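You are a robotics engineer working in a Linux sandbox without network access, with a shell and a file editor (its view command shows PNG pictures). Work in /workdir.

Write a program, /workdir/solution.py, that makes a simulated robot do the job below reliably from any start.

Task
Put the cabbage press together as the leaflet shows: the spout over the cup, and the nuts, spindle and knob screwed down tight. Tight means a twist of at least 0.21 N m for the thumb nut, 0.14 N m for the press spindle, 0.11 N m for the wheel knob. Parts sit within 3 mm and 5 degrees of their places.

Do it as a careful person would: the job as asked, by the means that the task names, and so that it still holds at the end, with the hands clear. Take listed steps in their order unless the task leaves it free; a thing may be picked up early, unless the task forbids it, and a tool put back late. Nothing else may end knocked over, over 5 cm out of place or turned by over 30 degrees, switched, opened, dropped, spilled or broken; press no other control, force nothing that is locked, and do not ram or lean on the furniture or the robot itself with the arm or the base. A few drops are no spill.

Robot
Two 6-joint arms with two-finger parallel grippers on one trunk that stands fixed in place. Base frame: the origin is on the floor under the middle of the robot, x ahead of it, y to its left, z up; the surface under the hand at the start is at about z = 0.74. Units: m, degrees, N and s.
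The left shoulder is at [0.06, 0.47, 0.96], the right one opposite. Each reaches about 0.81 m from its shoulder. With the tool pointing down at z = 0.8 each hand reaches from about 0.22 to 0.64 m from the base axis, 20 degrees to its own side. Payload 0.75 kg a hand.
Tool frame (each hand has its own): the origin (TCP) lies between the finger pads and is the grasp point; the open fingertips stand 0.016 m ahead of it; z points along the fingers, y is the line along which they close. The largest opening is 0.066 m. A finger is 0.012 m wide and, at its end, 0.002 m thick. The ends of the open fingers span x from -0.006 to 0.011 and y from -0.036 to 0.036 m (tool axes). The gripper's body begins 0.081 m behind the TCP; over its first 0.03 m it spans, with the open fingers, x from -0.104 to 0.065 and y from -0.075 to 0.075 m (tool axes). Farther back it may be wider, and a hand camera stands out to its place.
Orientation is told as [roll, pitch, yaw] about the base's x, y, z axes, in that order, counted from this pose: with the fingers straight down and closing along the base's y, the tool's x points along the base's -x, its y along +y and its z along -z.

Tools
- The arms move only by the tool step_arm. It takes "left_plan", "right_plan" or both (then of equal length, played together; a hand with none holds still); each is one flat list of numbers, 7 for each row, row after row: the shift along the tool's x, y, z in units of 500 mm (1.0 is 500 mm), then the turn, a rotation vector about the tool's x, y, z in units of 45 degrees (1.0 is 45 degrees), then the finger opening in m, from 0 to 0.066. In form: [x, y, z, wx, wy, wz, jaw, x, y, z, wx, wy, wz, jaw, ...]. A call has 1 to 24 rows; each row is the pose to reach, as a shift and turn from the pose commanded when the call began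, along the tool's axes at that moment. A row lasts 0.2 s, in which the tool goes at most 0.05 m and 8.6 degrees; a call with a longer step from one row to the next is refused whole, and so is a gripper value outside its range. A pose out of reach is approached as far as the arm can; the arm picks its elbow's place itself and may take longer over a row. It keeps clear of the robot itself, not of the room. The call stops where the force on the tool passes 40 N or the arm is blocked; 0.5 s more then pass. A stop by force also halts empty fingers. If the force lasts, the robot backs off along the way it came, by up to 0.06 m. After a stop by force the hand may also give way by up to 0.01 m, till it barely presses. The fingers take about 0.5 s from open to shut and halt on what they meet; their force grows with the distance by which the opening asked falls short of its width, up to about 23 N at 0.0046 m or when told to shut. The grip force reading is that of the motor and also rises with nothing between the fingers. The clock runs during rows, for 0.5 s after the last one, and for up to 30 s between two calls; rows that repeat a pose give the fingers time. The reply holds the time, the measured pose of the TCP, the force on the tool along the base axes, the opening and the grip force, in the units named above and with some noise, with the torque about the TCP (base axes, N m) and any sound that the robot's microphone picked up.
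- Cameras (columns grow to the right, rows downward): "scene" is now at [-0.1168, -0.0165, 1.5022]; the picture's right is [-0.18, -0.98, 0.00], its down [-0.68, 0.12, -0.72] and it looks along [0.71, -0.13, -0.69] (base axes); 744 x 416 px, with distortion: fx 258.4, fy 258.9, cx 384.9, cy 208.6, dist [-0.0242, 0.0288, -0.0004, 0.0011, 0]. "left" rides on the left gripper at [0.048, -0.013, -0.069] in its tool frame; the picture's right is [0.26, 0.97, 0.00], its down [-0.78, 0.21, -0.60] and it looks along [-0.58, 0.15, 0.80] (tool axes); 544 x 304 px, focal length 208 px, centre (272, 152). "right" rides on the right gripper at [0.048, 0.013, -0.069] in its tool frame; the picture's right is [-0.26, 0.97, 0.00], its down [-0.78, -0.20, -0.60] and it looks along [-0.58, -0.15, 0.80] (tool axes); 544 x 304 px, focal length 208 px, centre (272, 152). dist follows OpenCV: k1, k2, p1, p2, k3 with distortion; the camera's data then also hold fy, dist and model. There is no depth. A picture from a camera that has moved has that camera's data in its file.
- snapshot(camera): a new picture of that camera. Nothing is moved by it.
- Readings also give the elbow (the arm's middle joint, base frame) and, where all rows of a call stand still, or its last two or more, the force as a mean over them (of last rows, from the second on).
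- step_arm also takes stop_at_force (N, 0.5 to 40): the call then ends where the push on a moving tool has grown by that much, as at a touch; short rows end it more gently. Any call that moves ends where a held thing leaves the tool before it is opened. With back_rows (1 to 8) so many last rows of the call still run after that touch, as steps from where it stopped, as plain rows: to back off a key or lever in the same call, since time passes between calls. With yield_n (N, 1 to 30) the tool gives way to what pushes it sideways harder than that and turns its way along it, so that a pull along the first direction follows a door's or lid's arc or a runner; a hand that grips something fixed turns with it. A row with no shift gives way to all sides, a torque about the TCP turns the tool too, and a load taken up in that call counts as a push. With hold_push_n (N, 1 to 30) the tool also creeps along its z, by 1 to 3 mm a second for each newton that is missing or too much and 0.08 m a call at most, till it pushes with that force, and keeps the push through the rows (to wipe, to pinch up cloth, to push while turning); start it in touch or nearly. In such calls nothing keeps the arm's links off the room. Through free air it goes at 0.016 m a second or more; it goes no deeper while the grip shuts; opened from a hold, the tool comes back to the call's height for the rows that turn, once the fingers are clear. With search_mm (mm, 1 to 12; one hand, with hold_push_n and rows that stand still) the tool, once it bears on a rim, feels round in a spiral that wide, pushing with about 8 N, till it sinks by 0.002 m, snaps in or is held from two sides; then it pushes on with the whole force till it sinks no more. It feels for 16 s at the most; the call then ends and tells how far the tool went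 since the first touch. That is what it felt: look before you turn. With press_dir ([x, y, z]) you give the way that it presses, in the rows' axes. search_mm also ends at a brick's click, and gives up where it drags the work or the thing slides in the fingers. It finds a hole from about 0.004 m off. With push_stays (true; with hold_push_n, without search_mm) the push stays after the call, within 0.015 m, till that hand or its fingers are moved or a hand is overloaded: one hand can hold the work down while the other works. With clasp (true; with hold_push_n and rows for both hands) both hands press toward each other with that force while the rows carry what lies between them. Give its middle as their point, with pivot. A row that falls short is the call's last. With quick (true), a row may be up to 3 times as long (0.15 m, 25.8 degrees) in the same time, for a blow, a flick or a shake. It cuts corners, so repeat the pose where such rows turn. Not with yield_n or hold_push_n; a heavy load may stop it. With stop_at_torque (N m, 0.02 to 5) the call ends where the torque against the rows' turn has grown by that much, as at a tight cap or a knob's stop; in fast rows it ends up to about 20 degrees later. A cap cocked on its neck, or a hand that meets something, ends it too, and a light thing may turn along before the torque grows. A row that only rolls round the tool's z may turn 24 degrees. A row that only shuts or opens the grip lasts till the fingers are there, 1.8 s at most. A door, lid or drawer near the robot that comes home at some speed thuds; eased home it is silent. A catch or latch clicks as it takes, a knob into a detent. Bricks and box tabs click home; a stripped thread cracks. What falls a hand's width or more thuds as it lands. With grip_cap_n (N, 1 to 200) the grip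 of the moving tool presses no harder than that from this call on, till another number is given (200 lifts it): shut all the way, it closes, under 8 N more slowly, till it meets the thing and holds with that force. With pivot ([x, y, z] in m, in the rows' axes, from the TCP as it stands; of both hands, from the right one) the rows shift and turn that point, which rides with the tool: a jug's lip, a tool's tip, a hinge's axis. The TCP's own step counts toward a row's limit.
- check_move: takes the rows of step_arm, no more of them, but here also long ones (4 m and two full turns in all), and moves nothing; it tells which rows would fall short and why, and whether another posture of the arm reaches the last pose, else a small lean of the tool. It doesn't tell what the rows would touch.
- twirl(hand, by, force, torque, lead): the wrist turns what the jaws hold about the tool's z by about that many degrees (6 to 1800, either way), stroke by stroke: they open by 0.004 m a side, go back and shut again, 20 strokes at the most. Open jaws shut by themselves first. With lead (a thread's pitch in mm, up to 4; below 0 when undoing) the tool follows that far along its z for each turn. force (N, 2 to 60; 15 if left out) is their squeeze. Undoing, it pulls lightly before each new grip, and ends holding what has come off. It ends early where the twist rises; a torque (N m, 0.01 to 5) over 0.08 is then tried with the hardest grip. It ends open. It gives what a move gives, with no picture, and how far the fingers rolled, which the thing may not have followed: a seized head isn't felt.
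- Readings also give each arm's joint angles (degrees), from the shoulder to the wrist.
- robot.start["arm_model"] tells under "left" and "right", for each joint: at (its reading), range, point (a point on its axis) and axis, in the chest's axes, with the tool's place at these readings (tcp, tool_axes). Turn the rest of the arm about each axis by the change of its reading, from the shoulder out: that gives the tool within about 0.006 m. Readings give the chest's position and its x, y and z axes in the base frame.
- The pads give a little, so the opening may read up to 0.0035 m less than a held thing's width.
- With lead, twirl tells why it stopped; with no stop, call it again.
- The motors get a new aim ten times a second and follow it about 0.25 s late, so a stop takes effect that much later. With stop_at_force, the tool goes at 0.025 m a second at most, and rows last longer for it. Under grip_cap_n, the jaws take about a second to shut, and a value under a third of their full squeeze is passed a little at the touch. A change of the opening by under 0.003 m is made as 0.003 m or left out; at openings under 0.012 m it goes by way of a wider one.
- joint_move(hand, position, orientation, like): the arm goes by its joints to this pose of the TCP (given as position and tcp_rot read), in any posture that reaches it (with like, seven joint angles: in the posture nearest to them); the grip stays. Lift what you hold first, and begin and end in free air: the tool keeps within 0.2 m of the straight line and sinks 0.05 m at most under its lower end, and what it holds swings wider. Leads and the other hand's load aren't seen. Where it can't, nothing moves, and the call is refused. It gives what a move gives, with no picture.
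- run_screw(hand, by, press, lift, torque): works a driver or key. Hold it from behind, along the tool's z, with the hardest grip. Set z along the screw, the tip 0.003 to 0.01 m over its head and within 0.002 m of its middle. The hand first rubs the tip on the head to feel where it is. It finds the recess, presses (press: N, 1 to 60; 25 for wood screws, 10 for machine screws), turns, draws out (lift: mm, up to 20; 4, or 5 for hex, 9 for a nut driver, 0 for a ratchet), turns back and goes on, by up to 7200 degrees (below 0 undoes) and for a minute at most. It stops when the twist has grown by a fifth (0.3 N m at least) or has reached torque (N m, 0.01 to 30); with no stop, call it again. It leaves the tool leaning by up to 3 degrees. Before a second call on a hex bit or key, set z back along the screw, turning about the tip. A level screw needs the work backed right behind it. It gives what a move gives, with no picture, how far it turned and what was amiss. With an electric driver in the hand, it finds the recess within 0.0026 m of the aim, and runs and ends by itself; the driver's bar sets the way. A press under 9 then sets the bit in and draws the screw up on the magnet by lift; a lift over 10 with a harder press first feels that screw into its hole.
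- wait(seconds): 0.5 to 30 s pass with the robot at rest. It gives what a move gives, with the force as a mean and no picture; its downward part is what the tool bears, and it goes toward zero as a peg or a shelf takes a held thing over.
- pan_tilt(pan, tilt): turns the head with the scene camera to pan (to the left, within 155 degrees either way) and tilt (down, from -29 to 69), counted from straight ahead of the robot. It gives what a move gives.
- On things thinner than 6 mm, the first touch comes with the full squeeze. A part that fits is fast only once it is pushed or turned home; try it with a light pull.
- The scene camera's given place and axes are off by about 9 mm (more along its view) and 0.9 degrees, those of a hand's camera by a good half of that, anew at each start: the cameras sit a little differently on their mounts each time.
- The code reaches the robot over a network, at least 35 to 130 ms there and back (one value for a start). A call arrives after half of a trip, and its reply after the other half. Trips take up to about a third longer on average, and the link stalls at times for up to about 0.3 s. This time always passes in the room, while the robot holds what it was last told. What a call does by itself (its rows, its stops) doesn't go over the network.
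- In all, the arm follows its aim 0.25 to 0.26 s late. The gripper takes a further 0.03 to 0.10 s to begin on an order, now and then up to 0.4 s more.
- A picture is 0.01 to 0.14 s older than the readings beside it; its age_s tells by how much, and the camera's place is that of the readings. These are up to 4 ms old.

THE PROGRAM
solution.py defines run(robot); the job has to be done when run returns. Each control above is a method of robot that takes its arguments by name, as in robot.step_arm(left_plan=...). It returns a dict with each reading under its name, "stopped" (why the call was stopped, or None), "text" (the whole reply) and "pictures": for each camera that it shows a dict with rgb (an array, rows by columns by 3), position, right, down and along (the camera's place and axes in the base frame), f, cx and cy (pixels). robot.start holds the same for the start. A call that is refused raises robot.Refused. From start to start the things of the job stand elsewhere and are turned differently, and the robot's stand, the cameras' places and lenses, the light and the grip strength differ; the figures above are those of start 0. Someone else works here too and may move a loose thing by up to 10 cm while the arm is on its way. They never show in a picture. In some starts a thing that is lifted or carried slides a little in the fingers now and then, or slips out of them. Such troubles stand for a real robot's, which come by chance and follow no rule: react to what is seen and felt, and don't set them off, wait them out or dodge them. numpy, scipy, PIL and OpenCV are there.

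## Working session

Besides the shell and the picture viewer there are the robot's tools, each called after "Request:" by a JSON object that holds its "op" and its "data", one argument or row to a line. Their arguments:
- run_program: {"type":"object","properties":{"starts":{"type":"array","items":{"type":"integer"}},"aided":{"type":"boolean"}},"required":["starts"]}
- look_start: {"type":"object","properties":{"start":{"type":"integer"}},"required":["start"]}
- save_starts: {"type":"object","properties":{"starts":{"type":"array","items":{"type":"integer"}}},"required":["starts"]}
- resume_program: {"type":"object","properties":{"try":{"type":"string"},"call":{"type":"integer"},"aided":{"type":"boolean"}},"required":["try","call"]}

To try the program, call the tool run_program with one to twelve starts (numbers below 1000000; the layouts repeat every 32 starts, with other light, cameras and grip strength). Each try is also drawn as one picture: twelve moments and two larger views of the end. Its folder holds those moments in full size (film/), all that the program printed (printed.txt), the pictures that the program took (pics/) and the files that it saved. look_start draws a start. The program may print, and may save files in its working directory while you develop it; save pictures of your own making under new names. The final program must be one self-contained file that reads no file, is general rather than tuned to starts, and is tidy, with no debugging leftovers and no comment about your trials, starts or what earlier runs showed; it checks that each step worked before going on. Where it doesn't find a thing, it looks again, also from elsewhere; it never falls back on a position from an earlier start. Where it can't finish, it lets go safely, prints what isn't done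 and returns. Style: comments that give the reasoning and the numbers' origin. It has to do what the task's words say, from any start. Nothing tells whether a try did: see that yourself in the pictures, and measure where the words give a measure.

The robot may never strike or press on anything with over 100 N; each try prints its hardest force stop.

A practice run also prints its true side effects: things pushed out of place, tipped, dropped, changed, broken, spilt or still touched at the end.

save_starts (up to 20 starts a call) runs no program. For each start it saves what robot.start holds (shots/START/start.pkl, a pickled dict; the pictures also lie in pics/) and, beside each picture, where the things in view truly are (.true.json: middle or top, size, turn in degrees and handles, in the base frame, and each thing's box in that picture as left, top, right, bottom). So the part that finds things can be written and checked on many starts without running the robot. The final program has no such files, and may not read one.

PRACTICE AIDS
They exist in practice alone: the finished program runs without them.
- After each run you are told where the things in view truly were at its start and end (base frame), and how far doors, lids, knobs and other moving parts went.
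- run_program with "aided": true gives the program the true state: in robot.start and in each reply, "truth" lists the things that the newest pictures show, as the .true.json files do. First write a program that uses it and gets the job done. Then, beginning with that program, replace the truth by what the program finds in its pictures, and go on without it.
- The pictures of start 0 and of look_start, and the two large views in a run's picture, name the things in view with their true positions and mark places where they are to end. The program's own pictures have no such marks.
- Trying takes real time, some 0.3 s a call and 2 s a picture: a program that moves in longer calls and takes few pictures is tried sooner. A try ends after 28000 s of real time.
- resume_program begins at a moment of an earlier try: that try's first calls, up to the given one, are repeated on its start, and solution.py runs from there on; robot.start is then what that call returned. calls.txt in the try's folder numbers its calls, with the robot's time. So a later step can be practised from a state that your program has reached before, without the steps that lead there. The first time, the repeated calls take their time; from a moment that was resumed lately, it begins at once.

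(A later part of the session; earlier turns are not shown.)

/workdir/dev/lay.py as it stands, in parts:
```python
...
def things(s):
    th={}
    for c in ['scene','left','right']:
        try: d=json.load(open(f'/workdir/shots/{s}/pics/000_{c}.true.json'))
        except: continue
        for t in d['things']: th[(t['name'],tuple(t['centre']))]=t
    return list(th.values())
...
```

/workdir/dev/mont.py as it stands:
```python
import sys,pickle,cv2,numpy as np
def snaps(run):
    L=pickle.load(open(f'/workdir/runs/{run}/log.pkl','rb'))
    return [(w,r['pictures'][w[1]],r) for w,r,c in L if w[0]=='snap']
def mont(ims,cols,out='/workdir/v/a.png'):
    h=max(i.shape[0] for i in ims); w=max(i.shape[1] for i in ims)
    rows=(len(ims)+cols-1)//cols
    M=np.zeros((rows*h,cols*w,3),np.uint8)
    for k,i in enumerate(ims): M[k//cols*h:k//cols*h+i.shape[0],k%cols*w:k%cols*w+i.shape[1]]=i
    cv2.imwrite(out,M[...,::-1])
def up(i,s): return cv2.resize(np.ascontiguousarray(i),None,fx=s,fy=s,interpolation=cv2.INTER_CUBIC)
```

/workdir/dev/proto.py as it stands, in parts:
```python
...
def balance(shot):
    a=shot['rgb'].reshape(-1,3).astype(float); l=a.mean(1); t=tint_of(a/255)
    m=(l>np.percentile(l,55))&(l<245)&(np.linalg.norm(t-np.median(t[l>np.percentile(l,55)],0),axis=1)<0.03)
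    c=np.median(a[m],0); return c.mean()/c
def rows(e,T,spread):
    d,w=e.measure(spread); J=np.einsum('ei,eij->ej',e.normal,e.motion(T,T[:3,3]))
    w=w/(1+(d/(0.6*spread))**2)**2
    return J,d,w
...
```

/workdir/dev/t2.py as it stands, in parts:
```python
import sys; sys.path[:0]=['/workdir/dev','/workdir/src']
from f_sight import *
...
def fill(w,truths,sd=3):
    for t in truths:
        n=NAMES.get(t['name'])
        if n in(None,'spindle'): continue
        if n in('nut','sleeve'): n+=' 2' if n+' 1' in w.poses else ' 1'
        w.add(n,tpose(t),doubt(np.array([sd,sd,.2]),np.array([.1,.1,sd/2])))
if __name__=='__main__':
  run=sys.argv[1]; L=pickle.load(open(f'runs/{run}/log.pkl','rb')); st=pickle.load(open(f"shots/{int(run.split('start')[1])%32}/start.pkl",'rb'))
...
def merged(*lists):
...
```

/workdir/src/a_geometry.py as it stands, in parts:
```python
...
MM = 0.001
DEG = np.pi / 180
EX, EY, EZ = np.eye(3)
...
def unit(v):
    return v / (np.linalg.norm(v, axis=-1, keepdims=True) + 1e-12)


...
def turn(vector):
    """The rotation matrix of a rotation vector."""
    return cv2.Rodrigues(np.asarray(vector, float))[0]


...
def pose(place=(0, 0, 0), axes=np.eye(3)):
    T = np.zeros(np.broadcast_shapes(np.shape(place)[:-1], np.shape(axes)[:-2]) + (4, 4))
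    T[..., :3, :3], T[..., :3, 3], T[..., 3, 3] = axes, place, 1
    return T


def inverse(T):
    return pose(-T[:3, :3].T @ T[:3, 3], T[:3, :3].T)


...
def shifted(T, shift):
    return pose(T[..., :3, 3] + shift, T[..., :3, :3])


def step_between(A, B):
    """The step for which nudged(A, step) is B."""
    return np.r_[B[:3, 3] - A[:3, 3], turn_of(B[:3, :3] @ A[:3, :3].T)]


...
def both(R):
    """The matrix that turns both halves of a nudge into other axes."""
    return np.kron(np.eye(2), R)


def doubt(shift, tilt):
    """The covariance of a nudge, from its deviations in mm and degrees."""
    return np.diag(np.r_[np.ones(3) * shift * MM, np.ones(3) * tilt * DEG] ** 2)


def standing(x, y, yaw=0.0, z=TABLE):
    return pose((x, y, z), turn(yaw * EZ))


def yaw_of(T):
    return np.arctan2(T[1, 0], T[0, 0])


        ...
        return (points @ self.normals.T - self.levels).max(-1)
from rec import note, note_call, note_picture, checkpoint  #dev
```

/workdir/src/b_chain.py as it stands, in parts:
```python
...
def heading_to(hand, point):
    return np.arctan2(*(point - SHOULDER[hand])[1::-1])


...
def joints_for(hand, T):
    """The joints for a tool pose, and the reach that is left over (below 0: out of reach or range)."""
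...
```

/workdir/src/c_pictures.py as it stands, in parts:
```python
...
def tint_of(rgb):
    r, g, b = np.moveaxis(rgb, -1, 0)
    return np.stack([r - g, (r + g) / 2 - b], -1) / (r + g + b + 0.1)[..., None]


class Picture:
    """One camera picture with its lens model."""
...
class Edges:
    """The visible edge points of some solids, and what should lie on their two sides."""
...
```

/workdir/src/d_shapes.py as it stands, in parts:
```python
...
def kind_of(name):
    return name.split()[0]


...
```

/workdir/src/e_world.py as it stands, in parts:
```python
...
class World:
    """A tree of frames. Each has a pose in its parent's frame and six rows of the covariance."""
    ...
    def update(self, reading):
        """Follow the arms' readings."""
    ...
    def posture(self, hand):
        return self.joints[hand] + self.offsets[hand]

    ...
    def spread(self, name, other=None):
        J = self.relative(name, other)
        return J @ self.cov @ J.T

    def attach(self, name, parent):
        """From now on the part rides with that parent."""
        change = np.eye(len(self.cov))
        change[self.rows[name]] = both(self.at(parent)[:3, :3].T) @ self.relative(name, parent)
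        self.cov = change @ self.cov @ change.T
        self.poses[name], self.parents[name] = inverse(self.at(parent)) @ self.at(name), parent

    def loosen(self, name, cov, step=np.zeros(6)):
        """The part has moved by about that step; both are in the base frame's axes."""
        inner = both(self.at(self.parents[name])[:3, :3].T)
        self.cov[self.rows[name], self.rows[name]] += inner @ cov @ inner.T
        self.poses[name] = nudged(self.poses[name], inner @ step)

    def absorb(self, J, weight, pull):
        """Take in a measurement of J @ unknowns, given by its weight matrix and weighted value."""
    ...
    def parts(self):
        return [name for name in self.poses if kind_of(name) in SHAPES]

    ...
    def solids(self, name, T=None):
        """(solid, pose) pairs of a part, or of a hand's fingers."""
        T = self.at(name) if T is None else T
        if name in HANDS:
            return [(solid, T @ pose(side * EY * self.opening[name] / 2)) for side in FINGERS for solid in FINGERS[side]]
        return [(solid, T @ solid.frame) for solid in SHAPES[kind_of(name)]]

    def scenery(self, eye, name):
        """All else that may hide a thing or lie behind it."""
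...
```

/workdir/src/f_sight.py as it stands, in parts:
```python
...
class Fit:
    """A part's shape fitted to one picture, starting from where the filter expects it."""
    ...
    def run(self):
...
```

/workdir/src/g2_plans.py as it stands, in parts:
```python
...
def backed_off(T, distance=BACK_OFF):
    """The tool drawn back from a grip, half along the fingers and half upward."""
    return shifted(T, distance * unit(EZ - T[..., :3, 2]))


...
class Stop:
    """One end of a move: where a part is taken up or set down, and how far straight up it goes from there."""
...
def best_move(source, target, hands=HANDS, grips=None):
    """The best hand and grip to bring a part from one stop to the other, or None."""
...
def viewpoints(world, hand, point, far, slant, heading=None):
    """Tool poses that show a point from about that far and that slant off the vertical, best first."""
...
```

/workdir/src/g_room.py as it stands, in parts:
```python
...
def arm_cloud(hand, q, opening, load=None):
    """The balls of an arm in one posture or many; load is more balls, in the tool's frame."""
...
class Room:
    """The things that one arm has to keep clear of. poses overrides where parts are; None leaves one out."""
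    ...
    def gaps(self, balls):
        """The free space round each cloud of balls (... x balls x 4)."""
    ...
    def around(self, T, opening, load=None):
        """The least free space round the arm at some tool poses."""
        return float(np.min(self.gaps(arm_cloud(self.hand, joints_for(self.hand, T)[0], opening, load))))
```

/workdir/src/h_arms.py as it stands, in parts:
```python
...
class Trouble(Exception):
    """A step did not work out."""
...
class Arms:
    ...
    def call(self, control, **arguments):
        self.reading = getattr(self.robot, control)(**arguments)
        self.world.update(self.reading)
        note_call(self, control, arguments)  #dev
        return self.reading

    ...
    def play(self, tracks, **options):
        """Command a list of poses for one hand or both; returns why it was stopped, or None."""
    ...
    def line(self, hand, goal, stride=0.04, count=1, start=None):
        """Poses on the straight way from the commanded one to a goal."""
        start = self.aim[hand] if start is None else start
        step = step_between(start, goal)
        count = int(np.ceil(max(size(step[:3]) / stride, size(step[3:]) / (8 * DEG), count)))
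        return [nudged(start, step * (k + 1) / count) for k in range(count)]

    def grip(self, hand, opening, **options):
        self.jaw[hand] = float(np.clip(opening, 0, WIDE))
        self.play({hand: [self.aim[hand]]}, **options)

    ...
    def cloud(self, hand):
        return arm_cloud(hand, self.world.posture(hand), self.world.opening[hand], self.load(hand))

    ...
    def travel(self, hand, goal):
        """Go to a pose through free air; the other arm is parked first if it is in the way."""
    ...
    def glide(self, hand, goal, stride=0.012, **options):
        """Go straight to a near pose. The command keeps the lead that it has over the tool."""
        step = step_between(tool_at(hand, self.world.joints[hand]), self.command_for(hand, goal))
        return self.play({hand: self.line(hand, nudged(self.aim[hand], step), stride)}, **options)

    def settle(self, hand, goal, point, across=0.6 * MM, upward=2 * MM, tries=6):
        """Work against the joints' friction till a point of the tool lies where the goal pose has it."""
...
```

```bash
cd /workdir
mkdir -p bak; cat > src/i_eyes.py <<'E'
from h_arms import *

# ----------------------------------------------------------------------------
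# Looking.
# ----------------------------------------------------------------------------

# A fit counts from this share of matched edges on. Bare steel mirrors its surroundings and shows fewer.
GOOD_FIT = dict(pan=0.22, sleeve=0.25, spindle=0.28)


def white_balance(rgb):
    """Gains that make the table grey; it is the commonest bright colour."""
    colours = rgb[::2, ::2].reshape(-1, 3) / 255
    light = colours.mean(1)
    bright = colours[(light > np.percentile(light, 55)) & (light < 0.96)]
    off = np.linalg.norm(tint_of(bright) - np.median(tint_of(bright), 0), axis=1)
    table = np.median(bright[off <= np.median(off)], 0)
    return table.mean() / table


class Eyes:
    def __init__(self, arms):
        self.arms, self.world, self.balance = arms, arms.world, {}

    def picture(self, camera):
        reply = self.arms.robot.snapshot(camera=camera)
        shot = reply['pictures'][camera]
        note_picture(self.world, camera, reply)  #dev
        if camera not in self.balance:
            self.balance[camera] = white_balance(shot['rgb'])
        return Picture(shot, self.balance[camera])

    def fit(self, camera, picture, name, extra=np.zeros((6, 6))):
        """Fit one thing to a picture. True if it is there, False if not, None if it is out of sight."""
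        fit = Fit(self.world, camera + ' camera', picture, name, extra).run()
        found = fit.quality > GOOD_FIT.get(kind_of(name), 0.35) if fit.count else None
        note_fit(fit, found)  #dev
        if found:
            if extra.any():
                self.world.loosen(name, extra)
            fit.absorb()
        return found

    def look(self, camera, *names):
        """Take a picture and fit the named things; returns those that were found."""
        picture = self.picture(camera)
        return [name for name in names if self.fit(camera, picture, name)]

    def sees(self, hand, T, point):
        """Whether nothing but the thing at the point itself lies on the line of sight from that tool pose."""
        eye = (T @ self.world.poses[hand + ' camera'])[:3, 3]
        balls = np.c_[np.linspace(eye, point + 0.045 * unit(eye - point), 25), np.zeros(25)]
        other = arm_cloud(OTHER[hand], self.world.posture(OTHER[hand]), self.world.opening[OTHER[hand]])
        return Room(self.world, hand, other=other, floor=False).gaps(balls) > 2 * MM

    def face(self, hand, point, far, slant, heading=None):
        """Bring a hand's camera to where it sees a point. False if there is no such place."""
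        room = Room(self.world, hand, other=self.arms.cloud(OTHER[hand]))
        for T in viewpoints(self.world, hand, point, far, slant, heading)[:400]:
            if room.around(T, self.arms.jaw[hand], self.arms.load(hand)) > 0.025 and self.sees(hand, T, point):
                self.arms.travel(hand, T)
                return True
        return False
E
cat > dev/rec.py <<'E'
import sys; sys.path[:0]=['/workdir/dev','/workdir/src']
import pickle,copy,time,os,numpy as np
np.set_printoptions(precision=3,suppress=True,linewidth=200)
_f=None; S=dict(n=0,t=0.,stdout=not os.getcwd().startswith('/workdir/runs'),quiet=False,truth=None)
def note(*a):
    global _f
    if S['quiet']: return
    if S['stdout']: return print(*a)
    if _f is None: _f=open('log.txt','a')
    print(*a,file=_f,flush=True)
log=note
def note_call(arms,control,args):
    r=arms.reading; S['n']+=1; S['t']=r.get('time_s',0); hs=[h for h in('left','right') if h+'_plan' in args or args.get('hand')==h]
    o={k:(np.round(v,3).tolist() if isinstance(v,(list,float)) else v) for k,v in args.items() if not k.endswith('_plan') and k!='hand'}
    s=' '.join(f"{h[0].upper()} n={len(args.get(h+'_plan',[]))//7} p={(arms.world.at(h)[:3,3]*1000).round(1)} F={r[h+'_ft_force']} w={r[h+'_gripper_width']*1000:.1f}/{r[h+'_gripper_force']}" for h in hs)
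    extra=[l for l in r['text'].split('\n') if l.strip() and not l.startswith(('time_s','left_','right_','chest','head','left joints','right joints'))]
    note(f"      #{S['n']} t={S['t']} {control if control!='step_arm' else ''} {s} {o or ''} {'STOP '+r['stopped'] if r['stopped'] else ''} {' | '.join(extra)}")
def note_picture(world,camera,reply):
    S['n']+=1; S['truth']=reply.get('truth'); shot=reply['pictures'][camera]
    if not S['stdout']:
        import cv2
        w=copy.copy(world); w.cov=w.cov.astype(np.float32); os.makedirs('w',exist_ok=True)
        pickle.dump((w,camera,{k:v for k,v in shot.items() if k!='rgb'},S['truth']),open(f"w/{S['n']}.pkl",'wb'))
        cv2.imwrite(f"w/{S['n']}.png",shot['rgb'][...,::-1])
    note(f"      #{S['n']} picture {camera}")
def note_fit(fit,found):
    if found is None: return note(f"        fit {fit.name}: out of sight")
    s=fit.step/([1e-3]*3+[np.pi/180]*3)
    note(f"        fit {fit.name}: {'ok ' if found else 'NO '} q={fit.quality:.2f} n={fit.count} sur={fit.surprise:.0f} step={s.round(1)}")
def checkpoint(job,label):
    note(f"==== {label} after call {S['n']} t={S['t']} cpu={time.process_time():.0f}")
    if not S['stdout']:
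        r=job.arms.robot; job.arms.robot=None; pickle.dump((job,S['n']),open(f"ck{S['n']}.pkl",'wb')); job.arms.robot=r
def resume(robot,run,n):
    job,S['n']=pickle.load(open(f'/workdir/runs/{run}/ck{n}.pkl','rb')); job.arms.robot=robot
    note('resumed',run,n,'time',robot.start.get('time_s')); return job
def truth_of(*words):
    for t in S['truth'] or []:
        if any(w in t['name'] for w in words): note('        TRUTH',t['name'],t['centre'],'yaw',t['yaw'],'tilt',t['tilt'],t['foot_top_z'],{k:v for k,v in t.items() if k not in('name','centre','yaw','tilt','foot_top_z','size','box')} or '')
E
cat > dev/show.py <<'E'
"""show.py RUN N [N...] : draws the model (as the filter had it before the picture, or after fits with -f) over pictures"""
import sys,glob; sys.path[:0]=['/workdir/dev','/workdir/src']
from rec import *
from i_eyes import *
from mont import mont,up
def rundir(r): return sorted(glob.glob(f'/workdir/runs/{r}*'))[0]
def load(run,n):
    d=rundir(run); w,cam,shot,truth=pickle.load(open(f'{d}/w/{n}.pkl','rb')); w.cov=w.cov.astype(float)
    shot['rgb']=cv2.imread(f'{d}/w/{n}.png')[...,::-1].copy(); return w,cam,shot,truth
def overlay(w,cam,shot,s=2,names=None,im=None):
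    pic=Picture(shot); im=up(shot['rgb'],s) if im is None else im
    for n in names if names is not None else w.parts()+list(HANDS):
        e=Edges(pic,w.at(cam+' camera'),w.solids(n),w.scenery(cam+' camera',n),4)
        for u in e.at: cv2.circle(im,tuple(((u+0.5)*s-0.5).round().astype(int)),1,(255,0,255) if n not in HANDS else (0,255,255),-1)
    return im
if __name__=='__main__':
    a=[x for x in sys.argv[1:] if not x.startswith('-')]; ims=[]; s=1.5 if len(a)>3 else 2
    for n in a[1:]:
        w,cam,shot,_=load(a[0],n)
        im=up(shot['rgb'],s) if '-r' in sys.argv or cam+' camera' not in w.poses else overlay(w,cam,shot,s)
        cv2.putText(im,f'{n} {cam}',(4,16),0,.55,(255,255,0),2); ims.append(im)
    mont(ims,min(2,len(ims)))
E
sed -i 's/from rec import note, note_call, note_picture, checkpoint  #dev/from rec import note, note_call, note_picture, note_fit, checkpoint, truth_of  #dev/' src/a_geometry.py
export OMP_NUM_THREADS=1 OPENBLAS_NUM_THREADS=1
cat > dev/t4.py <<'E'
import sys; sys.path[:0]=['/workdir/dev','/workdir/src']
from rec import *
from i_eyes import *
from t2 import fill,merged
import lay
s=int(sys.argv[1]); st=pickle.load(open(f'/workdir/shots/{s}/start.pkl','rb')); w=World(st); fill(w,merged(lay.things(s)))
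B=w.at('base'); P=lambda x,y,z,a=0: B@pose(np.array([x,y,z])*MM,turn(a*DEG*EZ))
al=range(0,360,15)
for n,ps,r0,r1,upr in [('cup',[P(-78,0,12.4,a) for a in al[:1]],.03,.03,0),('pan',[P(0,0,45.6,180)],.03,.03,0),('basket',[P(0,0,53.6)],.03,.04,0),('plunger',[P(0,0,58.9)],.03,.07,0),('sleeve 1',[P(0,85,12.4)],.04,.165,0),('sleeve 2',[P(0,-85,12.4)],.04,.165,0),('beam',[P(0,0,133.4,a) for a in(90,-90)],.03,.05,0)]:
    if n not in('pan','beam'): ps=[ps[0]@pose(axes=turn(a*DEG*EZ)) for a in al]
    t=time.time(); m=best_move(Stop(w,n,w.at(n),r0),Stop(w,n,ps,r1))
    if m is None: print(n,'none'); w.poses[n]=ps[0]; continue
    T0,T1=w.at(n)@m.grip,m.goal@m.grip
    print(n,m.hand,round(m.cost,2),'tilt',np.degrees(np.arccos(-T0[2,2])).round(),(joints_for(m.hand,T0)[0]/DEG).round(),(joints_for(m.hand,T1)[0]/DEG).round(),round(time.time()-t,2))
    w.poses[n]=m.goal
E
python dev/t4.py 7; python dev/t4.py 6
```

```text
cup left 0.52 tilt 0.0 [-32.  24. 121.   0.  35. -20.] [-50.  38.  88.   0.  53. -20.] 0.53
pan left 0.31 tilt 0.0 [ 14.  17. 134.   0.  29.  16.] [-38.  52.  55.   0.  73.  37.] 0.04
basket left 0.12 tilt 0.0 [-24.  37.  88.   0.  55. -18.] [-48.  39.  72.   0.  69.  12.] 0.05
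plunger left 0.18 tilt 10.0 [-68.  50.  62.  -1.  58.   8.] [-43.  34.  80.  -0.  56.   2.] 0.03
sleeve 1 left 2.2 tilt 40.0 [-53.  56.  46.  16.  40. 156.] [-21.  41.  75. -36.  84. -55.] 0.2
sleeve 2 right 1.02 tilt 30.0 [ 29.  38.  78.  32.  50. -71.] [54. 42. 69. -7. 39. 13.] 0.04
beam left 1.57 tilt 30.0 [ -58.   66.   42.  -23.   49. -133.] [ -32.   27.   91.  -33.   51. -103.] 0.01
cup left 0.7 tilt 10.0 [-23.  45.  79.   2.  46.  -9.] [-42.  60.  46.  -1.  64.   4.] 0.34
pan left 1.34 tilt 20.0 [-41.  35. 101.  29.  38. -85.] [-38.  60.  42. -13.  63.  42.] 0.04
basket left 2.04 tilt 30.0 [-15.  52.  64.  25.  41. -49.] [-38.  52.  53. -15.  48.  29.] 0.02
plunger left 2.17 tilt 40.0 [-60.  63.  44.   0.  32.  -0.] [-43.  51.  58.  29.  39. -45.] 0.07
sleeve 1 none
sleeve 2 right 2.79 tilt 40.0 [23. 52. 57. -3. 31.  4.] [ 39.  54.  53.   8.  33. -11.] 0.03
beam none
```

```bash
cd /workdir; cat > src/j_skills.py <<'E'
from i_eyes import *

# ----------------------------------------------------------------------------
# Taking parts up and setting them down.
# ----------------------------------------------------------------------------

ORIGIN = np.zeros(3)


class Hands:
    def __init__(self, arms, eyes):
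        self.arms, self.eyes, self.world = arms, eyes, arms.world

    def take(self, name, hand, grip, rise):
        """Grip a part and lift it straight up."""
        arms, world, table = self.arms, self.world, GRIPS[kind_of(name)]
        arms.jaw[hand] = table.opening
        arms.travel(hand, backed_off(world.at(name) @ grip))
        if name not in self.eyes.look(hand, name):
            raise Trouble(f'the {name} is not where it was')
        for distance in (0.02, 0):
            arms.settle(hand, backed_off(world.at(name) @ grip, distance), ORIGIN, across=1.5 * MM)
            self.eyes.look(hand, name)
        arms.grip(hand, 0)
        if abs(world.opening[hand] - table.width + 1.5 * MM) > 3.5 * MM:
            raise Trouble(f'the grip on the {name} is {world.opening[hand] / MM:.0f} mm wide')
        world.attach(name, hand)
        self.centre(name, hand, grip)
        arms.glide(hand, shifted(world.at(hand), rise * EZ))
        if name not in self.eyes.look(hand, name):
            raise Trouble(f'the {name} is not in the hand')

    def centre(self, name, hand, grip):
        """The closing pads have pushed the part to their middle and squared it up between them."""
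        world = self.world
        tool = world.at(hand)
        axes = both(tool[:3, :3])
        world.loosen(name, axes @ doubt(np.array([0.7, 2, 0.7]), np.array([1.5, 1, 1.5])) @ axes.T)

    def release(self, name, hand):
        arms, world = self.arms, self.world
        arms.grip(hand, GRIPS[kind_of(name)].opening)
        world.attach(name, None)
        world.loosen(name, doubt(1, 1))
        arms.glide(hand, backed_off(world.at(hand)))
E
cat > dev/exp.py <<'E'
import sys; sys.path[:0]=['/workdir/dev','/workdir/src']
from rec import *
from j_skills import *
from t2 import fill,merged
class Job:
    def __init__(s,robot):
        s.world=World(robot.start); s.arms=Arms(robot,s.world); s.eyes=Eyes(s.arms); s.hands=Hands(s.arms,s.eyes)
def setup(robot):
    j=Job(robot); w,a,e=j.world,j.arms,j.eyes
    for h in HANDS:
        a.play({h:a.line(h,shifted(a.aim[h],max(1.06-a.aim[h][2,3],0)*EZ))}); a.play({h:a.line(h,PARK[h])})
    a.call('pan_tilt',pan=0,tilt=50); e.picture('scene'); tr=merged(S['truth'],robot.start['truth']); fill(w,tr); j.truth0=tr
    b=w.at('base')[:3,3]; w.add('leaflet',standing(b[0]+0.14,b[1]),doubt(10,2))
    for h in HANDS:
        hd=heading_to(h,b)
        for far,slant,da in((.33,35,0),(.27,45,-45),(.27,45,45),(.22,25,0),(.25,60,0)):
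            if e.face(h,b+0.05*EZ,far,slant*DEG,hd+da*DEG):
                pic=e.picture(h)
                for n in ['base']+[n for n in w.parts() if n not in('base','leaflet')]+([h] if far>.26 else []): e.fit(h,pic,n)
        a.travel(h,PARK[h])
        note(h,(w.offsets[h]/DEG).round(1),(np.sqrt(np.diag(w.cov)[w.rows[h+' offsets']])/DEG).round(2),w.poses[h+' camera'][:3,3]/MM)
    checkpoint(j,'calibrated'); return j
SEAT=dict(cup=(-78,0,12.4,None),pan=(0,0,45.6,(180,)),basket=(0,0,53.6,None),plunger=(0,0,58.9,None),beam=(0,0,133.4,(90,-90)),spindle=(0,0,116.4,None),wheel=(0,0,166.4,None),knob=(0,0,180.4,None))
SEAT.update({'sleeve 1':(0,85,12.4,None),'sleeve 2':(0,-85,12.4,None),'nut 1':(0,85,149.4,None),'nut 2':(0,-85,149.4,None)})
ENTRY=dict(cup=6,pan=3,basket=6,plunger=57,sleeve=155,beam=34,nut=18,spindle=33,wheel=32,knob=18)
def seats(w,name,key=None):
    x,y,z,al=SEAT[key or name]; return [w.at('base')@pose(np.array([x,y,z])*MM,turn(a*DEG*EZ)) for a in al or range(0,360,15)]
def rel(w,name):
    T=inverse(w.at('base'))@w.at(name); sd=np.sqrt(np.diag(w.spread(name,'base')))
    note('   REL',name,(T[:3,3]/MM).round(1),'yaw',round(yaw_of(T)/DEG,1),'lean',(T[:2,2]/DEG).round(1),'sd',(sd/([MM]*3+[DEG]*3)).round(1))
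def bring(j,name,hands=HANDS,upright=False,key=None,watch=True):
    w,a,e=j.world,j.arms,j.eyes; k=kind_of(name); entry=ENTRY[k]*MM
    m=best_move(Stop(w,name,w.at(name),.04),Stop(w,name,seats(w,name,key),entry+.015,upright),hands); h=m.hand
    note('MOVE',name,h,m.cost); j.seat=inverse(w.at('base'))@m.goal; j.h=h
    j.hands.take(name,h,m.grip,.04)
    note('   in hand',(step_between(inverse(m.grip),w.poses[name])/([MM]*3+[DEG]*3)).round(1))
    a.travel(h,goal(j,name,entry+.015))
    if watch: e.face(OTHER[h],(w.at('base')@j.seat)[:3,3]+entry*EZ,.2,60*DEG)
    for _ in range(2):
        for c in HANDS if watch else [h]: e.look(c,'base',name)
        rel(w,name); a.settle(h,goal(j,name,entry+.007),w.poses[name][:3,3])
    return h
def goal(j,name,height):
    w=j.world; return shifted(w.at('base')@j.seat,height*EZ)@inverse(w.poses[name])
def both_look(j,*names):
    for c in HANDS: j.eyes.look(c,'base',*names)
    for n in names: rel(j.world,n)
def lower(j,name,steps):
    w,a=j.world,j.arms
    for z in steps:
        a.glide(j.h,goal(j,name,z*MM),0.006); rel(w,name)
def letgo(j,name):
    j.hands.release(name,j.h); both_look(j,name); truth_of('press base',kind_of(name)); checkpoint(j,name)
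E
cat > solution.py <<'E'
import sys; sys.path.insert(0,'/workdir/dev')
from exp import *
def run(robot):
    j=setup(robot)
    for name,steps in (('cup',(3,0,-2)),('pan',(3,0,-3)),('basket',(3,0,-3)),('plunger',(50,30,5,0,-3))):
        bring(j,name); lower(j,name,steps); both_look(j,name); letgo(j,name)
E
```

```text
(no output)
```

Request:
{"op": "run_program", "data": {
  "starts": [7],
  "aided": true
}}

```text
start 7: the program crashed; ended at 124 s after 100 calls; force stops 0; side effects: cp basket is still touched; picture: runs/014_start7/film.png
truly, at the start (base frame, m): juice cup middle [0.356, 0.288, 0.753], turned 63.0 degrees; juice pan middle [0.335, 0.474, 0.755], turned -17.0 degrees; slatted press basket middle [0.497, 0.325, 0.771], turned 174.0 degrees; press plunger middle [0.276, -0.071, 0.772], turned -90.0 degrees; column sleeve middle [0.506, -0.073, 0.812], turned -83.0 degrees; column sleeve middle [0.513, -0.128, 0.812], turned -83.0 degrees; cross beam middle [0.367, -0.142, 0.748], turned -93.0 degrees; hand wheel middle [0.269, -0.186, 0.747], turned -107.0 degrees; thumb nut middle [0.559, 0.132, 0.747], turned 41.0 degrees; thumb nut middle [0.244, 0.024, 0.747], turned -93.0 degrees; press spindle middle [0.593, -0.195, 0.753], turned 23.0 degrees; wheel knob middle [0.266, 0.339, 0.751], turned 47.0 degrees; press base middle [0.419, 0.11, 0.823], turned -90.0 degrees; peg board middle [0.514, -0.133, 0.758], turned -83.0 degrees; press leaflet middle [0.706, 0.134, 0.873], turned -91.0 degrees; red dip pot middle [0.52, 0.57, 0.762], turned -90.0 degrees
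truly, at the end (base frame, m): juice cup middle [0.368, 0.11, 0.767], turned 45.0 degrees; juice pan middle [0.435, 0.109, 0.795], turned -87.0 degrees; slatted press basket middle [0.485, 0.329, 0.794], turned 178.0 degrees; press plunger middle [0.276, -0.071, 0.772], turned -90.0 degrees; column sleeve middle [0.506, -0.073, 0.812], turned -83.0 degrees; column sleeve middle [0.513, -0.128, 0.812], turned -83.0 degrees; cross beam middle [0.367, -0.142, 0.748], turned -93.0 degrees; hand wheel middle [0.269, -0.186, 0.747], turned -107.0 degrees; thumb nut middle [0.559, 0.132, 0.747], turned 41.0 degrees; thumb nut middle [0.244, 0.024, 0.747], turned -93.0 degrees; press spindle middle [0.593, -0.195, 0.753], turned 23.0 degrees; wheel knob middle [0.266, 0.339, 0.751], turned 47.0 degrees; press base middle [0.419, 0.11, 0.823], turned -90.0 degrees; press leaflet middle [0.706, 0.134, 0.873], turned -91.0 degrees; peg board middle [0.514, -0.133, 0.758], turned -83.0 degrees; red dip pot middle [0.52, 0.57, 0.762], turned -90.0 degrees
Traceback (most recent call last):
  File "solution.py", line 6, in run
    bring(j,name); lower(j,name,steps); both_look(j,name); letgo(j,name)
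    ~~~~~^^^^^^^^
  File "/workdir/dev/exp.py", line 35, in bring
    j.hands.take(name,h,m.grip,.04)
    ~~~~~~~~~~~~^^^^^^^^^^^^^^^^^^^
  File "/workdir/src/j_skills.py", line 31, in take
    raise Trouble(f'the {name} is not in the hand')
h_arms.Trouble: the basket is not in the hand
```

```bash
cd /workdir; cut -c1-190 runs/014_start7/log.txt | awk '/==== calibrated/{f=1} f||/^left|^right/' | head -170
```

```text
left [ 1.4 -0.5  0.1 -4.2  0.   0.9] [0.12 0.17 0.24 0.11 0.18 0.26] [ 48.108 -13.501 -72.976]
right [ 0.8 -0.6  0.9 -0.5 -2.6  0.4] [0.08 0.14 0.25 0.12 0.17 0.24] [ 53.55   15.114 -74.964]
==== calibrated after call 28 t=52.1 cpu=8
MOVE cup left 0.5243762903815417
travel left [0.357 0.289 0.806] spare 6.3 rows 10
      #29 t=54.9  L n=9 p=[359.7 288.4 811.2] F=[0.9, -0.1, 3.7] w=61.0/0.0   
      #30 picture left
        fit cup: ok  q=0.69 n=148 sur=7 step=[ 0.9 -0.5  1.7 -0.  -0.2  0. ]
   settle left [ -2.1   0.5 -23.6] 0.6
      #31 t=56.3  L n=2 p=[357.  288.8 785. ] F=[-1.1, 1.7, 3.1] w=61.0/0.1   
   settle left [0.3 0.2 1.2] 0.2
      #32 picture left
        fit cup: ok  q=0.60 n=174 sur=2 step=[ 0.3 -0.2  0.5 -0.  -0.1  0. ]
   settle left [  0.6   0.1 -18.4] 0.2
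      #33 t=57.6  L n=2 p=[358.1 287.3 766.9] F=[1.1, -0.8, 3.6] w=61.0/0.1   
   settle left [-0.6  1.6 -0.7] 0.3
      #34 t=58.4  L n=1 p=[356.3 288.3 765.6] F=[-0.1, -1.4, 1.7] w=61.0/0.0   
   settle left [1.2 0.6 0.5] 0.4
      #35 picture left
        fit cup: ok  q=0.55 n=198 sur=1 step=[ 0.   0.3 -0.2 -0.1  0.   0. ]
      #36 t=60.2  L n=1 p=[355.7 289.4 765.9] F=[1.1, -1.1, 2.1] w=43.4/33.1   
      #37 t=61.7  L n=4 p=[349.7 293.8 797.3] F=[-0.7, -0.1, -5.8] w=43.4/33.3   
      #38 picture left
        fit cup: ok  q=0.50 n=174 sur=1 step=[-0.2  0.3  0.4  0.5  0.  -0. ]
   in hand [-1.8  0.3 -0.6 -0.5 -0.4 -0. ]
travel left [0.367 0.111 0.799] spare 2.0 rows 11
      #39 t=64.8  L n=10 p=[369.  114.4 800.1] F=[-5.5, 6.4, 1.8] w=43.2/32.4   
travel right [0.268 0.07  0.87 ] spare 1.6 rows 18
      #40 t=69.0  R n=17 p=[272.2  71.8 877.2] F=[1.5, 3.5, 3.4] w=65.9/0.1   
      #41 picture left
        fit base: ok  q=0.39 n=282 sur=2 step=[ 0.6  0.7 -0.  -0.2 -0.   0.2]
        fit cup: ok  q=0.58 n=172 sur=0 step=[-0.1  0.   0.1 -0.1  0.1  0. ]
      #42 picture right
        fit base: ok  q=0.45 n=307 sur=5 step=[ 1.8 -1.9  0.2 -0.3 -0.1 -0. ]
        fit cup: ok  q=0.73 n=54 sur=0 step=[-0.  -0.1 -0.2 -0.1 -0.2  0. ]
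   REL cup [-76.7   1.7  34.6] yaw 45.0 lean [-0.  -0.2] sd [0.3 0.3 0.3 0.3 0.3 2.1]
   settle left [-1.3 -1.7 -9.2] 0.2
      #43 t=70.7  L n=2 p=[369.1 110.3 790.6] F=[0.2, 1.3, 2.8] w=43.2/32.9   
   settle left [-1.5  0.8  0.2] 0.3
      #44 t=71.5  L n=1 p=[366.4 111.4 790. ] F=[-1.7, 2.8, 2.8] w=43.2/33.1   
   settle left [ 1.4 -0.4  0.8] 0.6
      #45 t=72.4  L n=1 p=[366.9 110.7 789.8] F=[0.0, -0.9, 1.5] w=43.2/32.9   
   settle left [0.8 0.2 1. ] 0.4
      #46 t=73.2  L n=1 p=[367.3 110.8 789.6] F=[0.1, -0.6, 1.1] w=43.2/33.1   
   settle left [0.4 0.2 1.1] 0.3
      #47 picture left
        fit base: ok  q=0.40 n=282 sur=1 step=[ 0.3 -0.1  0.1 -0.  -0.2 -0. ]
        fit cup: ok  q=0.57 n=173 sur=0 step=[ 0.   0.   0.1 -0.  -0.  -0. ]
      #48 picture right
        fit base: ok  q=0.49 n=274 sur=6 step=[ 0.4  0.6  0.1 -0.1  0.2  0.2]
        fit cup: ok  q=0.61 n=50 sur=1 step=[-0.1  0.2 -0.1 -0.1 -0.2 -0. ]
   REL cup [-78.6  -0.1  24.1] yaw 45.0 lean [ 0.  -0.3] sd [0.2 0.2 0.2 0.3 0.3 2.1]
   settle left [0.6 0.1 1.3] 0.3
      #49 t=74.7  L n=1 p=[367.2 111.1 789.3] F=[-1.0, -1.0, 1.7] w=43.2/33.2   
   settle left [ 0.5 -0.2  1.5] 0.3
      #50 t=75.8  L n=2 p=[369.7 111.  782.7] F=[0.5, -1.3, 2.2] w=43.2/33.0   
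   REL cup [-76.   -0.2  17.3] yaw 45.4 lean [-0.2  0.2] sd [0.3 0.3 0.3 0.3 0.3 2.1]
      #51 t=76.7  L n=1 p=[368.8 111.4 779. ] F=[-1.2, 1.4, 6.1] w=43.2/33.4   
   REL cup [-76.9   0.3  13.6] yaw 45.0 lean [0.  0.1] sd [0.3 0.3 0.3 0.3 0.3 2.1]
      #52 t=77.5  L n=1 p=[369.2 111.3 778.8] F=[1.1, -0.5, 9.9] w=43.2/32.7   
   REL cup [-76.6   0.1  13.4] yaw 44.9 lean [-0.   0.2] sd [0.3 0.3 0.3 0.3 0.3 2.1]
      #53 picture left
        fit base: ok  q=0.39 n=272 sur=4 step=[ 0.4  0.2 -0.4 -0.  -0.1  0. ]
        fit cup: ok  q=0.54 n=173 sur=0 step=[ 0.   0.   0.1 -0.   0.   0. ]
      #54 picture right
        fit base: ok  q=0.48 n=260 sur=2 step=[ 0.2 -0.1 -0.1  0.1  0.1  0.2]
        fit cup: ok  q=0.63 n=48 sur=0 step=[-0.  -0.1 -0.1  0.  -0.   0. ]
   REL cup [-76.9  -0.   13.8] yaw 44.9 lean [-0.   0.2] sd [0.2 0.2 0.2 0.3 0.2 2.1]
      #55 t=79.2  L n=1 p=[368.4 111.9 775. ] F=[1.3, -0.8, 3.1] w=61.3/0.1   
      #56 t=80.7  L n=4 p=[362.7 117.9 800.2] F=[-0.9, -0.3, -5.1] w=61.3/0.0   
      #57 picture left
        fit base: ok  q=0.47 n=324 sur=4 step=[ 0.6  0.1 -0.1  0.2 -0.4 -0. ]
        fit cup: ok  q=0.49 n=165 sur=17 step=[ 0.6 -1.   4.1  0.4 -0.6  0. ]
      #58 picture right
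        fit base: ok  q=0.52 n=284 sur=3 step=[ 0.2  0.3  0.  -0.   0.3  0.1]
        fit cup: ok  q=0.67 n=59 sur=0 step=[-0.1  0.1  0.1  0.1  0.2  0. ]
   REL cup [-76.9  -0.2  13.8] yaw 44.9 lean [-0.6 -0.1] sd [0.4 0.3 0.3 0.5 0.4 2.4]
        TRUTH juice cup [0.368, 0.11, 0.767] yaw 45.0 tilt 0 [0.754, 0.78] 
        TRUTH press base [0.419, 0.11, 0.823] yaw -90.0 tilt 0 [0.74, 0.907] 
==== cup after call 58 t=80.7 cpu=11
MOVE pan left 0.3116395659253465
travel left [0.341 0.544 0.807] spare 1.9 rows 18
      #59 t=85.7  L n=17 p=[346.  541.1 808.4] F=[1.4, 0.1, 2.9] w=16.5/0.1   
      #60 picture left
        fit pan: ok  q=0.47 n=114 sur=14 step=[-0.8 -3.8  1.5 -0.5 -0.2 -0.1]
   settle left [ -5.5  -0.3 -20.4] 0.7
      #61 t=87.1  L n=2 p=[341.8 540.5 786.4] F=[1.4, 0.5, 4.3] w=16.5/0.1   
   settle left [-0.3  1.2  0.6] 0.4
      #62 picture left
        fit pan: ok  q=0.41 n=97 sur=2 step=[ 0.   0.1  0.3 -0.3 -0.2  0. ]
   settle left [ -0.3   1.3 -19.3] 0.3
      #63 t=88.5  L n=2 p=[340.2 540.7 767.7] F=[0.2, 0.5, 11.0] w=16.5/0.3   
   settle left [ 1.2  1.1 -0.7] 0.3
      #64 t=89.3  L n=1 p=[340.2 540.8 767.6] F=[-0.7, -0.6, 10.4] w=16.5/0.1   
   settle left [ 1.2  1.  -0.6] 0.3
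      #65 t=90.2  L n=1 p=[340.4 541.  767.5] F=[-1.2, -1.0, 15.5] w=16.6/0.8   
   settle left [ 1.   0.8 -0.5] 0.2
      #66 picture left
        fit pan: ok  q=0.32 n=87 sur=0 step=[ 0.2  0.1 -0.  -0.  -0.   0. ]
      #67 t=91.5  L n=1 p=[341.1 541.  767.3] F=[-4.0, -1.1, 14.2] w=1.6/32.7   
      #68 t=92.9  L n=4 p=[334.3 539.8 797.7] F=[-1.3, -0.3, -8.0] w=1.8/32.9   
      #69 picture left
        fit pan: ok  q=0.23 n=82 sur=1 step=[ 0.8 -0.5  0.2 -0.   0.2 -0. ]
   in hand [-1.   0.3 -0.1  0.2  0.5 -0. ]
travel left [0.503 0.127 0.831] spare 1.6 rows 23
      #70 t=98.7  L n=22 p=[506.1 128.  834.8] F=[0.6, 0.0, 0.8] w=1.4/32.9   
travel right [0.375 0.087 0.878] spare 9.4 rows 6
      #71 t=100.3  R n=5 p=[375.5  86.5 878.8] F=[-6.1, -15.9, 0.2] w=65.9/0.0   
      #72 picture left
        fit base: out of sight
        fit pan: ok  q=0.28 n=83 sur=2 step=[-0.2 -0.1 -0.3 -0.3  0.6 -0. ]
      #73 picture right
        fit base: ok  q=0.39 n=186 sur=2 step=[-0.3  0.8  0.5  0.  -0.2  0.2]
        fit pan: NO  q=0.13 n=249 sur=10 step=[-0.2 -2.2 -1.  -0.7  0.1  0.7]
   REL pan [ 2.3  0.6 66.2] yaw -179.7 lean [0.4 0.2] sd [0.7 0.8 0.8 0.4 0.6 1.6]
   settle left [ -2.3  -0.6 -10.6] 0.6
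      #74 t=102.2  L n=2 p=[506.1 129.2 823. ] F=[5.6, -1.6, 5.4] w=1.4/33.1   
   settle left [-2.9 -1.7  0.9] 0.4
      #75 t=103.1  L n=1 p=[501.5 126.8 822.3] F=[-6.2, 4.0, 1.9] w=1.4/33.0   
   settle left [2.  0.2 1.4] 0.4
      #76 t=103.9  L n=1 p=[501.6 126.6 822.2] F=[-8.6, 5.7, 2.8] w=1.4/33.4   
   settle left [1.9 0.5 1.4] 0.4
      #77 t=104.8  L n=1 p=[502.6 126.8 821.2] F=[0.3, -0.6, 2.4] w=1.3/33.3   
   settle left [0.8 0.4 2.7] 0.2
      #78 t=105.7  L n=1 p=[504.6 127.7 824.5] F=[-1.2, -0.5, -0.6] w=1.3/33.6   
   settle left [-1.2 -0.5 -0.7] 0.2
      #79 t=106.6  L n=1 p=[502.6 127.9 824.1] F=[-6.3, 5.7, -1.2] w=1.4/33.0   
   settle left [ 1.1 -0.8 -0.7] 0.7
      #80 picture left
        fit base: out of sight
        fit pan: NO  q=0.19 n=83 sur=0 step=[-0.  -0.1  0.  -0.   0.1 -0. ]
      #81 picture right
        fit base: ok  q=0.46 n=156 sur=1 step=[-0.2  0.1  0.  -0.1 -0.2  0.1]
        fit pan: NO  q=0.11 n=250 sur=2 step=[ 0.1  0.5 -0.8 -0.   0.5 -0.4]
   REL pan [-1.   0.8 56.4] yaw -179.9 lean [ 0.6 -0.4] sd [0.7 0.8 0.8 0.4 0.6 1.6]
   settle left [ 1.  -0.8 -0.7] 0.7
      #82 t=108.0  L n=1 p=[503.  127.2 824.2] F=[-6.7, 5.6, -1.4] w=1.3/32.9   
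   settle left [ 0.6 -0.2 -0.8] 0.5
      #83 t=109.1  L n=2 p=[504.7 124.9 822.4] F=[2.5, -2.4, 1.6] w=1.3/32.6   
   REL pan [ 1.4 -2.3 54. ] yaw 179.9 lean [-0.3  0.4] sd [0.7 0.8 0.8 0.4 0.6 1.6]
      #84 t=110.1  L n=2 p=[504.  126.2 816. ] F=[8.0, -6.1, 6.2] w=1.4/33.0   
   REL pan [ 0.8 -1.2 47.4] yaw 180.0 lean [-0.4  0.4] sd [0.7 0.8 0.8 0.4 0.6 1.6]
      #85 t=111.0  L n=1 p=[503.9 126.2 816.2] F=[1.0, -0.9, 6.7] w=1.4/33.3   
   REL pan [ 0.7 -1.1 47.8] yaw 179.9 lean [-0.4  0.5] sd [0.7 0.8 0.8 0.4 0.6 1.6]
      #86 picture left
        fit base: out of sight
        fit pan: NO  q=0.17 n=82 sur=2 step=[ 0.2  0.1  0.  -0.1  0.2  0. ]
      #87 picture right
        fit base: ok  q=0.46 n=150 sur=0 step=[ 0.  -0.  -0.  -0.1 -0.1  0. ]
        fit pan: NO  q=0.12 n=255 sur=2 step=[ 0.1  0.4 -0.1  0.2 -0.3  1.9]
   REL pan [ 0.7 -1.1 47.8] yaw 179.9 lean [-0.3  0.5] sd [0.7 0.8 0.8 0.4 0.6 1.6]
      #88 t=112.6  L n=1 p=[502.3 128.6 809. ] F=[-7.0, 6.2, 1.3] w=16.3/0.1   
      #89 t=114.0  L n=4 p=[498.  131.6 831.8] F=[0.5, -0.2, -5.7] w=16.3/0.0   
      #90 picture left
        fit base: ok  q=0.85 n=17 sur=1 step=[ 0.8  0.1 -0.3  0.1 -0.2  0. ]
        fit pan: ok  q=0.36 n=133 sur=5 step=[ 1.6 -1.7 -0.8 -0.1 -0.4 -0.3]
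      #91 picture right
        fit base: ok  q=0.47 n=141 sur=0 step=[-0.   0.   0.  -0.1 -0.1  0.1]
        fit pan: ok  q=0.49 n=263 sur=1 step=[ 0.4  0.  -0.1 -0.2  0.2  0. ]
   REL pan [ 0.1  0.1 40.2] yaw 179.6 lean [ 0.1 -0.1] sd [0.2 0.2 0.2 0.3 0.3 0.6]
        TRUTH juice pan [0.435, 0.109, 0.795] yaw -87.0 tilt 0 [0.78, 0.81] 
        TRUTH press base [0.419, 0.11, 0.823] yaw -90.0 tilt 0 [0.74, 0.907] 
==== pan after call 91 t=114.0 cpu=13
MOVE basket left 0.11367762313739602
travel left [0.494 0.279 0.832] spare 2.0 rows 15
      #92 t=118.3  L n=14 p=[495.3 276.1 836.7] F=[1.9, -0.6, 3.6] w=19.4/0.2   
      #93 picture left
        fit basket: ok  q=0.47 n=209 sur=4 step=[ 0.1 -0.   1.2  0.3 -0.2  0. ]
   settle left [ -1.4   3.1 -23.7] 0.9
      #94 t=119.7  L n=2 p=[493.3 279.1 811.7] F=[-0.4, 0.2, 2.8] w=19.4/0.1   
```

```bash
cd /workdir; cut -c1-190 runs/014_start7/log.txt | tail -22; python dev/show.py 014 66 69 73 87 91 100
```

```text
        TRUTH juice pan [0.435, 0.109, 0.795] yaw -87.0 tilt 0 [0.78, 0.81] 
        TRUTH press base [0.419, 0.11, 0.823] yaw -90.0 tilt 0 [0.74, 0.907] 
==== pan after call 91 t=114.0 cpu=13
MOVE basket left 0.11367762313739602
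travel left [0.494 0.279 0.832] spare 2.0 rows 15
      #92 t=118.3  L n=14 p=[495.3 276.1 836.7] F=[1.9, -0.6, 3.6] w=19.4/0.2   
      #93 picture left
        fit basket: ok  q=0.47 n=209 sur=4 step=[ 0.1 -0.   1.2  0.3 -0.2  0. ]
   settle left [ -1.4   3.1 -23.7] 0.9
      #94 t=119.7  L n=2 p=[493.3 279.1 811.7] F=[-0.4, 0.2, 2.8] w=19.4/0.1   
   settle left [0.7 0.2 0.3] 0.2
      #95 picture left
        fit basket: ok  q=0.42 n=201 sur=2 step=[ 0.4  0.1  0.4  0.  -0.2 -0. ]
   settle left [  0.9   0.3 -19.3] 0.1
      #96 t=121.0  L n=2 p=[494.3 278.6 792.4] F=[0.3, -1.8, 3.7] w=19.4/0.1   
   settle left [-0.2  0.7 -0.4] 0.3
      #97 picture left
        fit basket: ok  q=0.39 n=195 sur=1 step=[-0.   0.1  0.2  0.  -0.1  0. ]
      #98 t=122.3  L n=1 p=[494.4 278.5 791.9] F=[1.3, -0.7, 4.7] w=5.4/33.8   
      #99 t=123.8  L n=4 p=[486.5 282.3 814.2] F=[0.5, -1.4, -6.8] w=5.4/33.3   
      #100 picture left
        fit basket: NO  q=0.33 n=146 sur=20 step=[-3.2  0.1 -0.  -0.1 -0.8  0. ]
```

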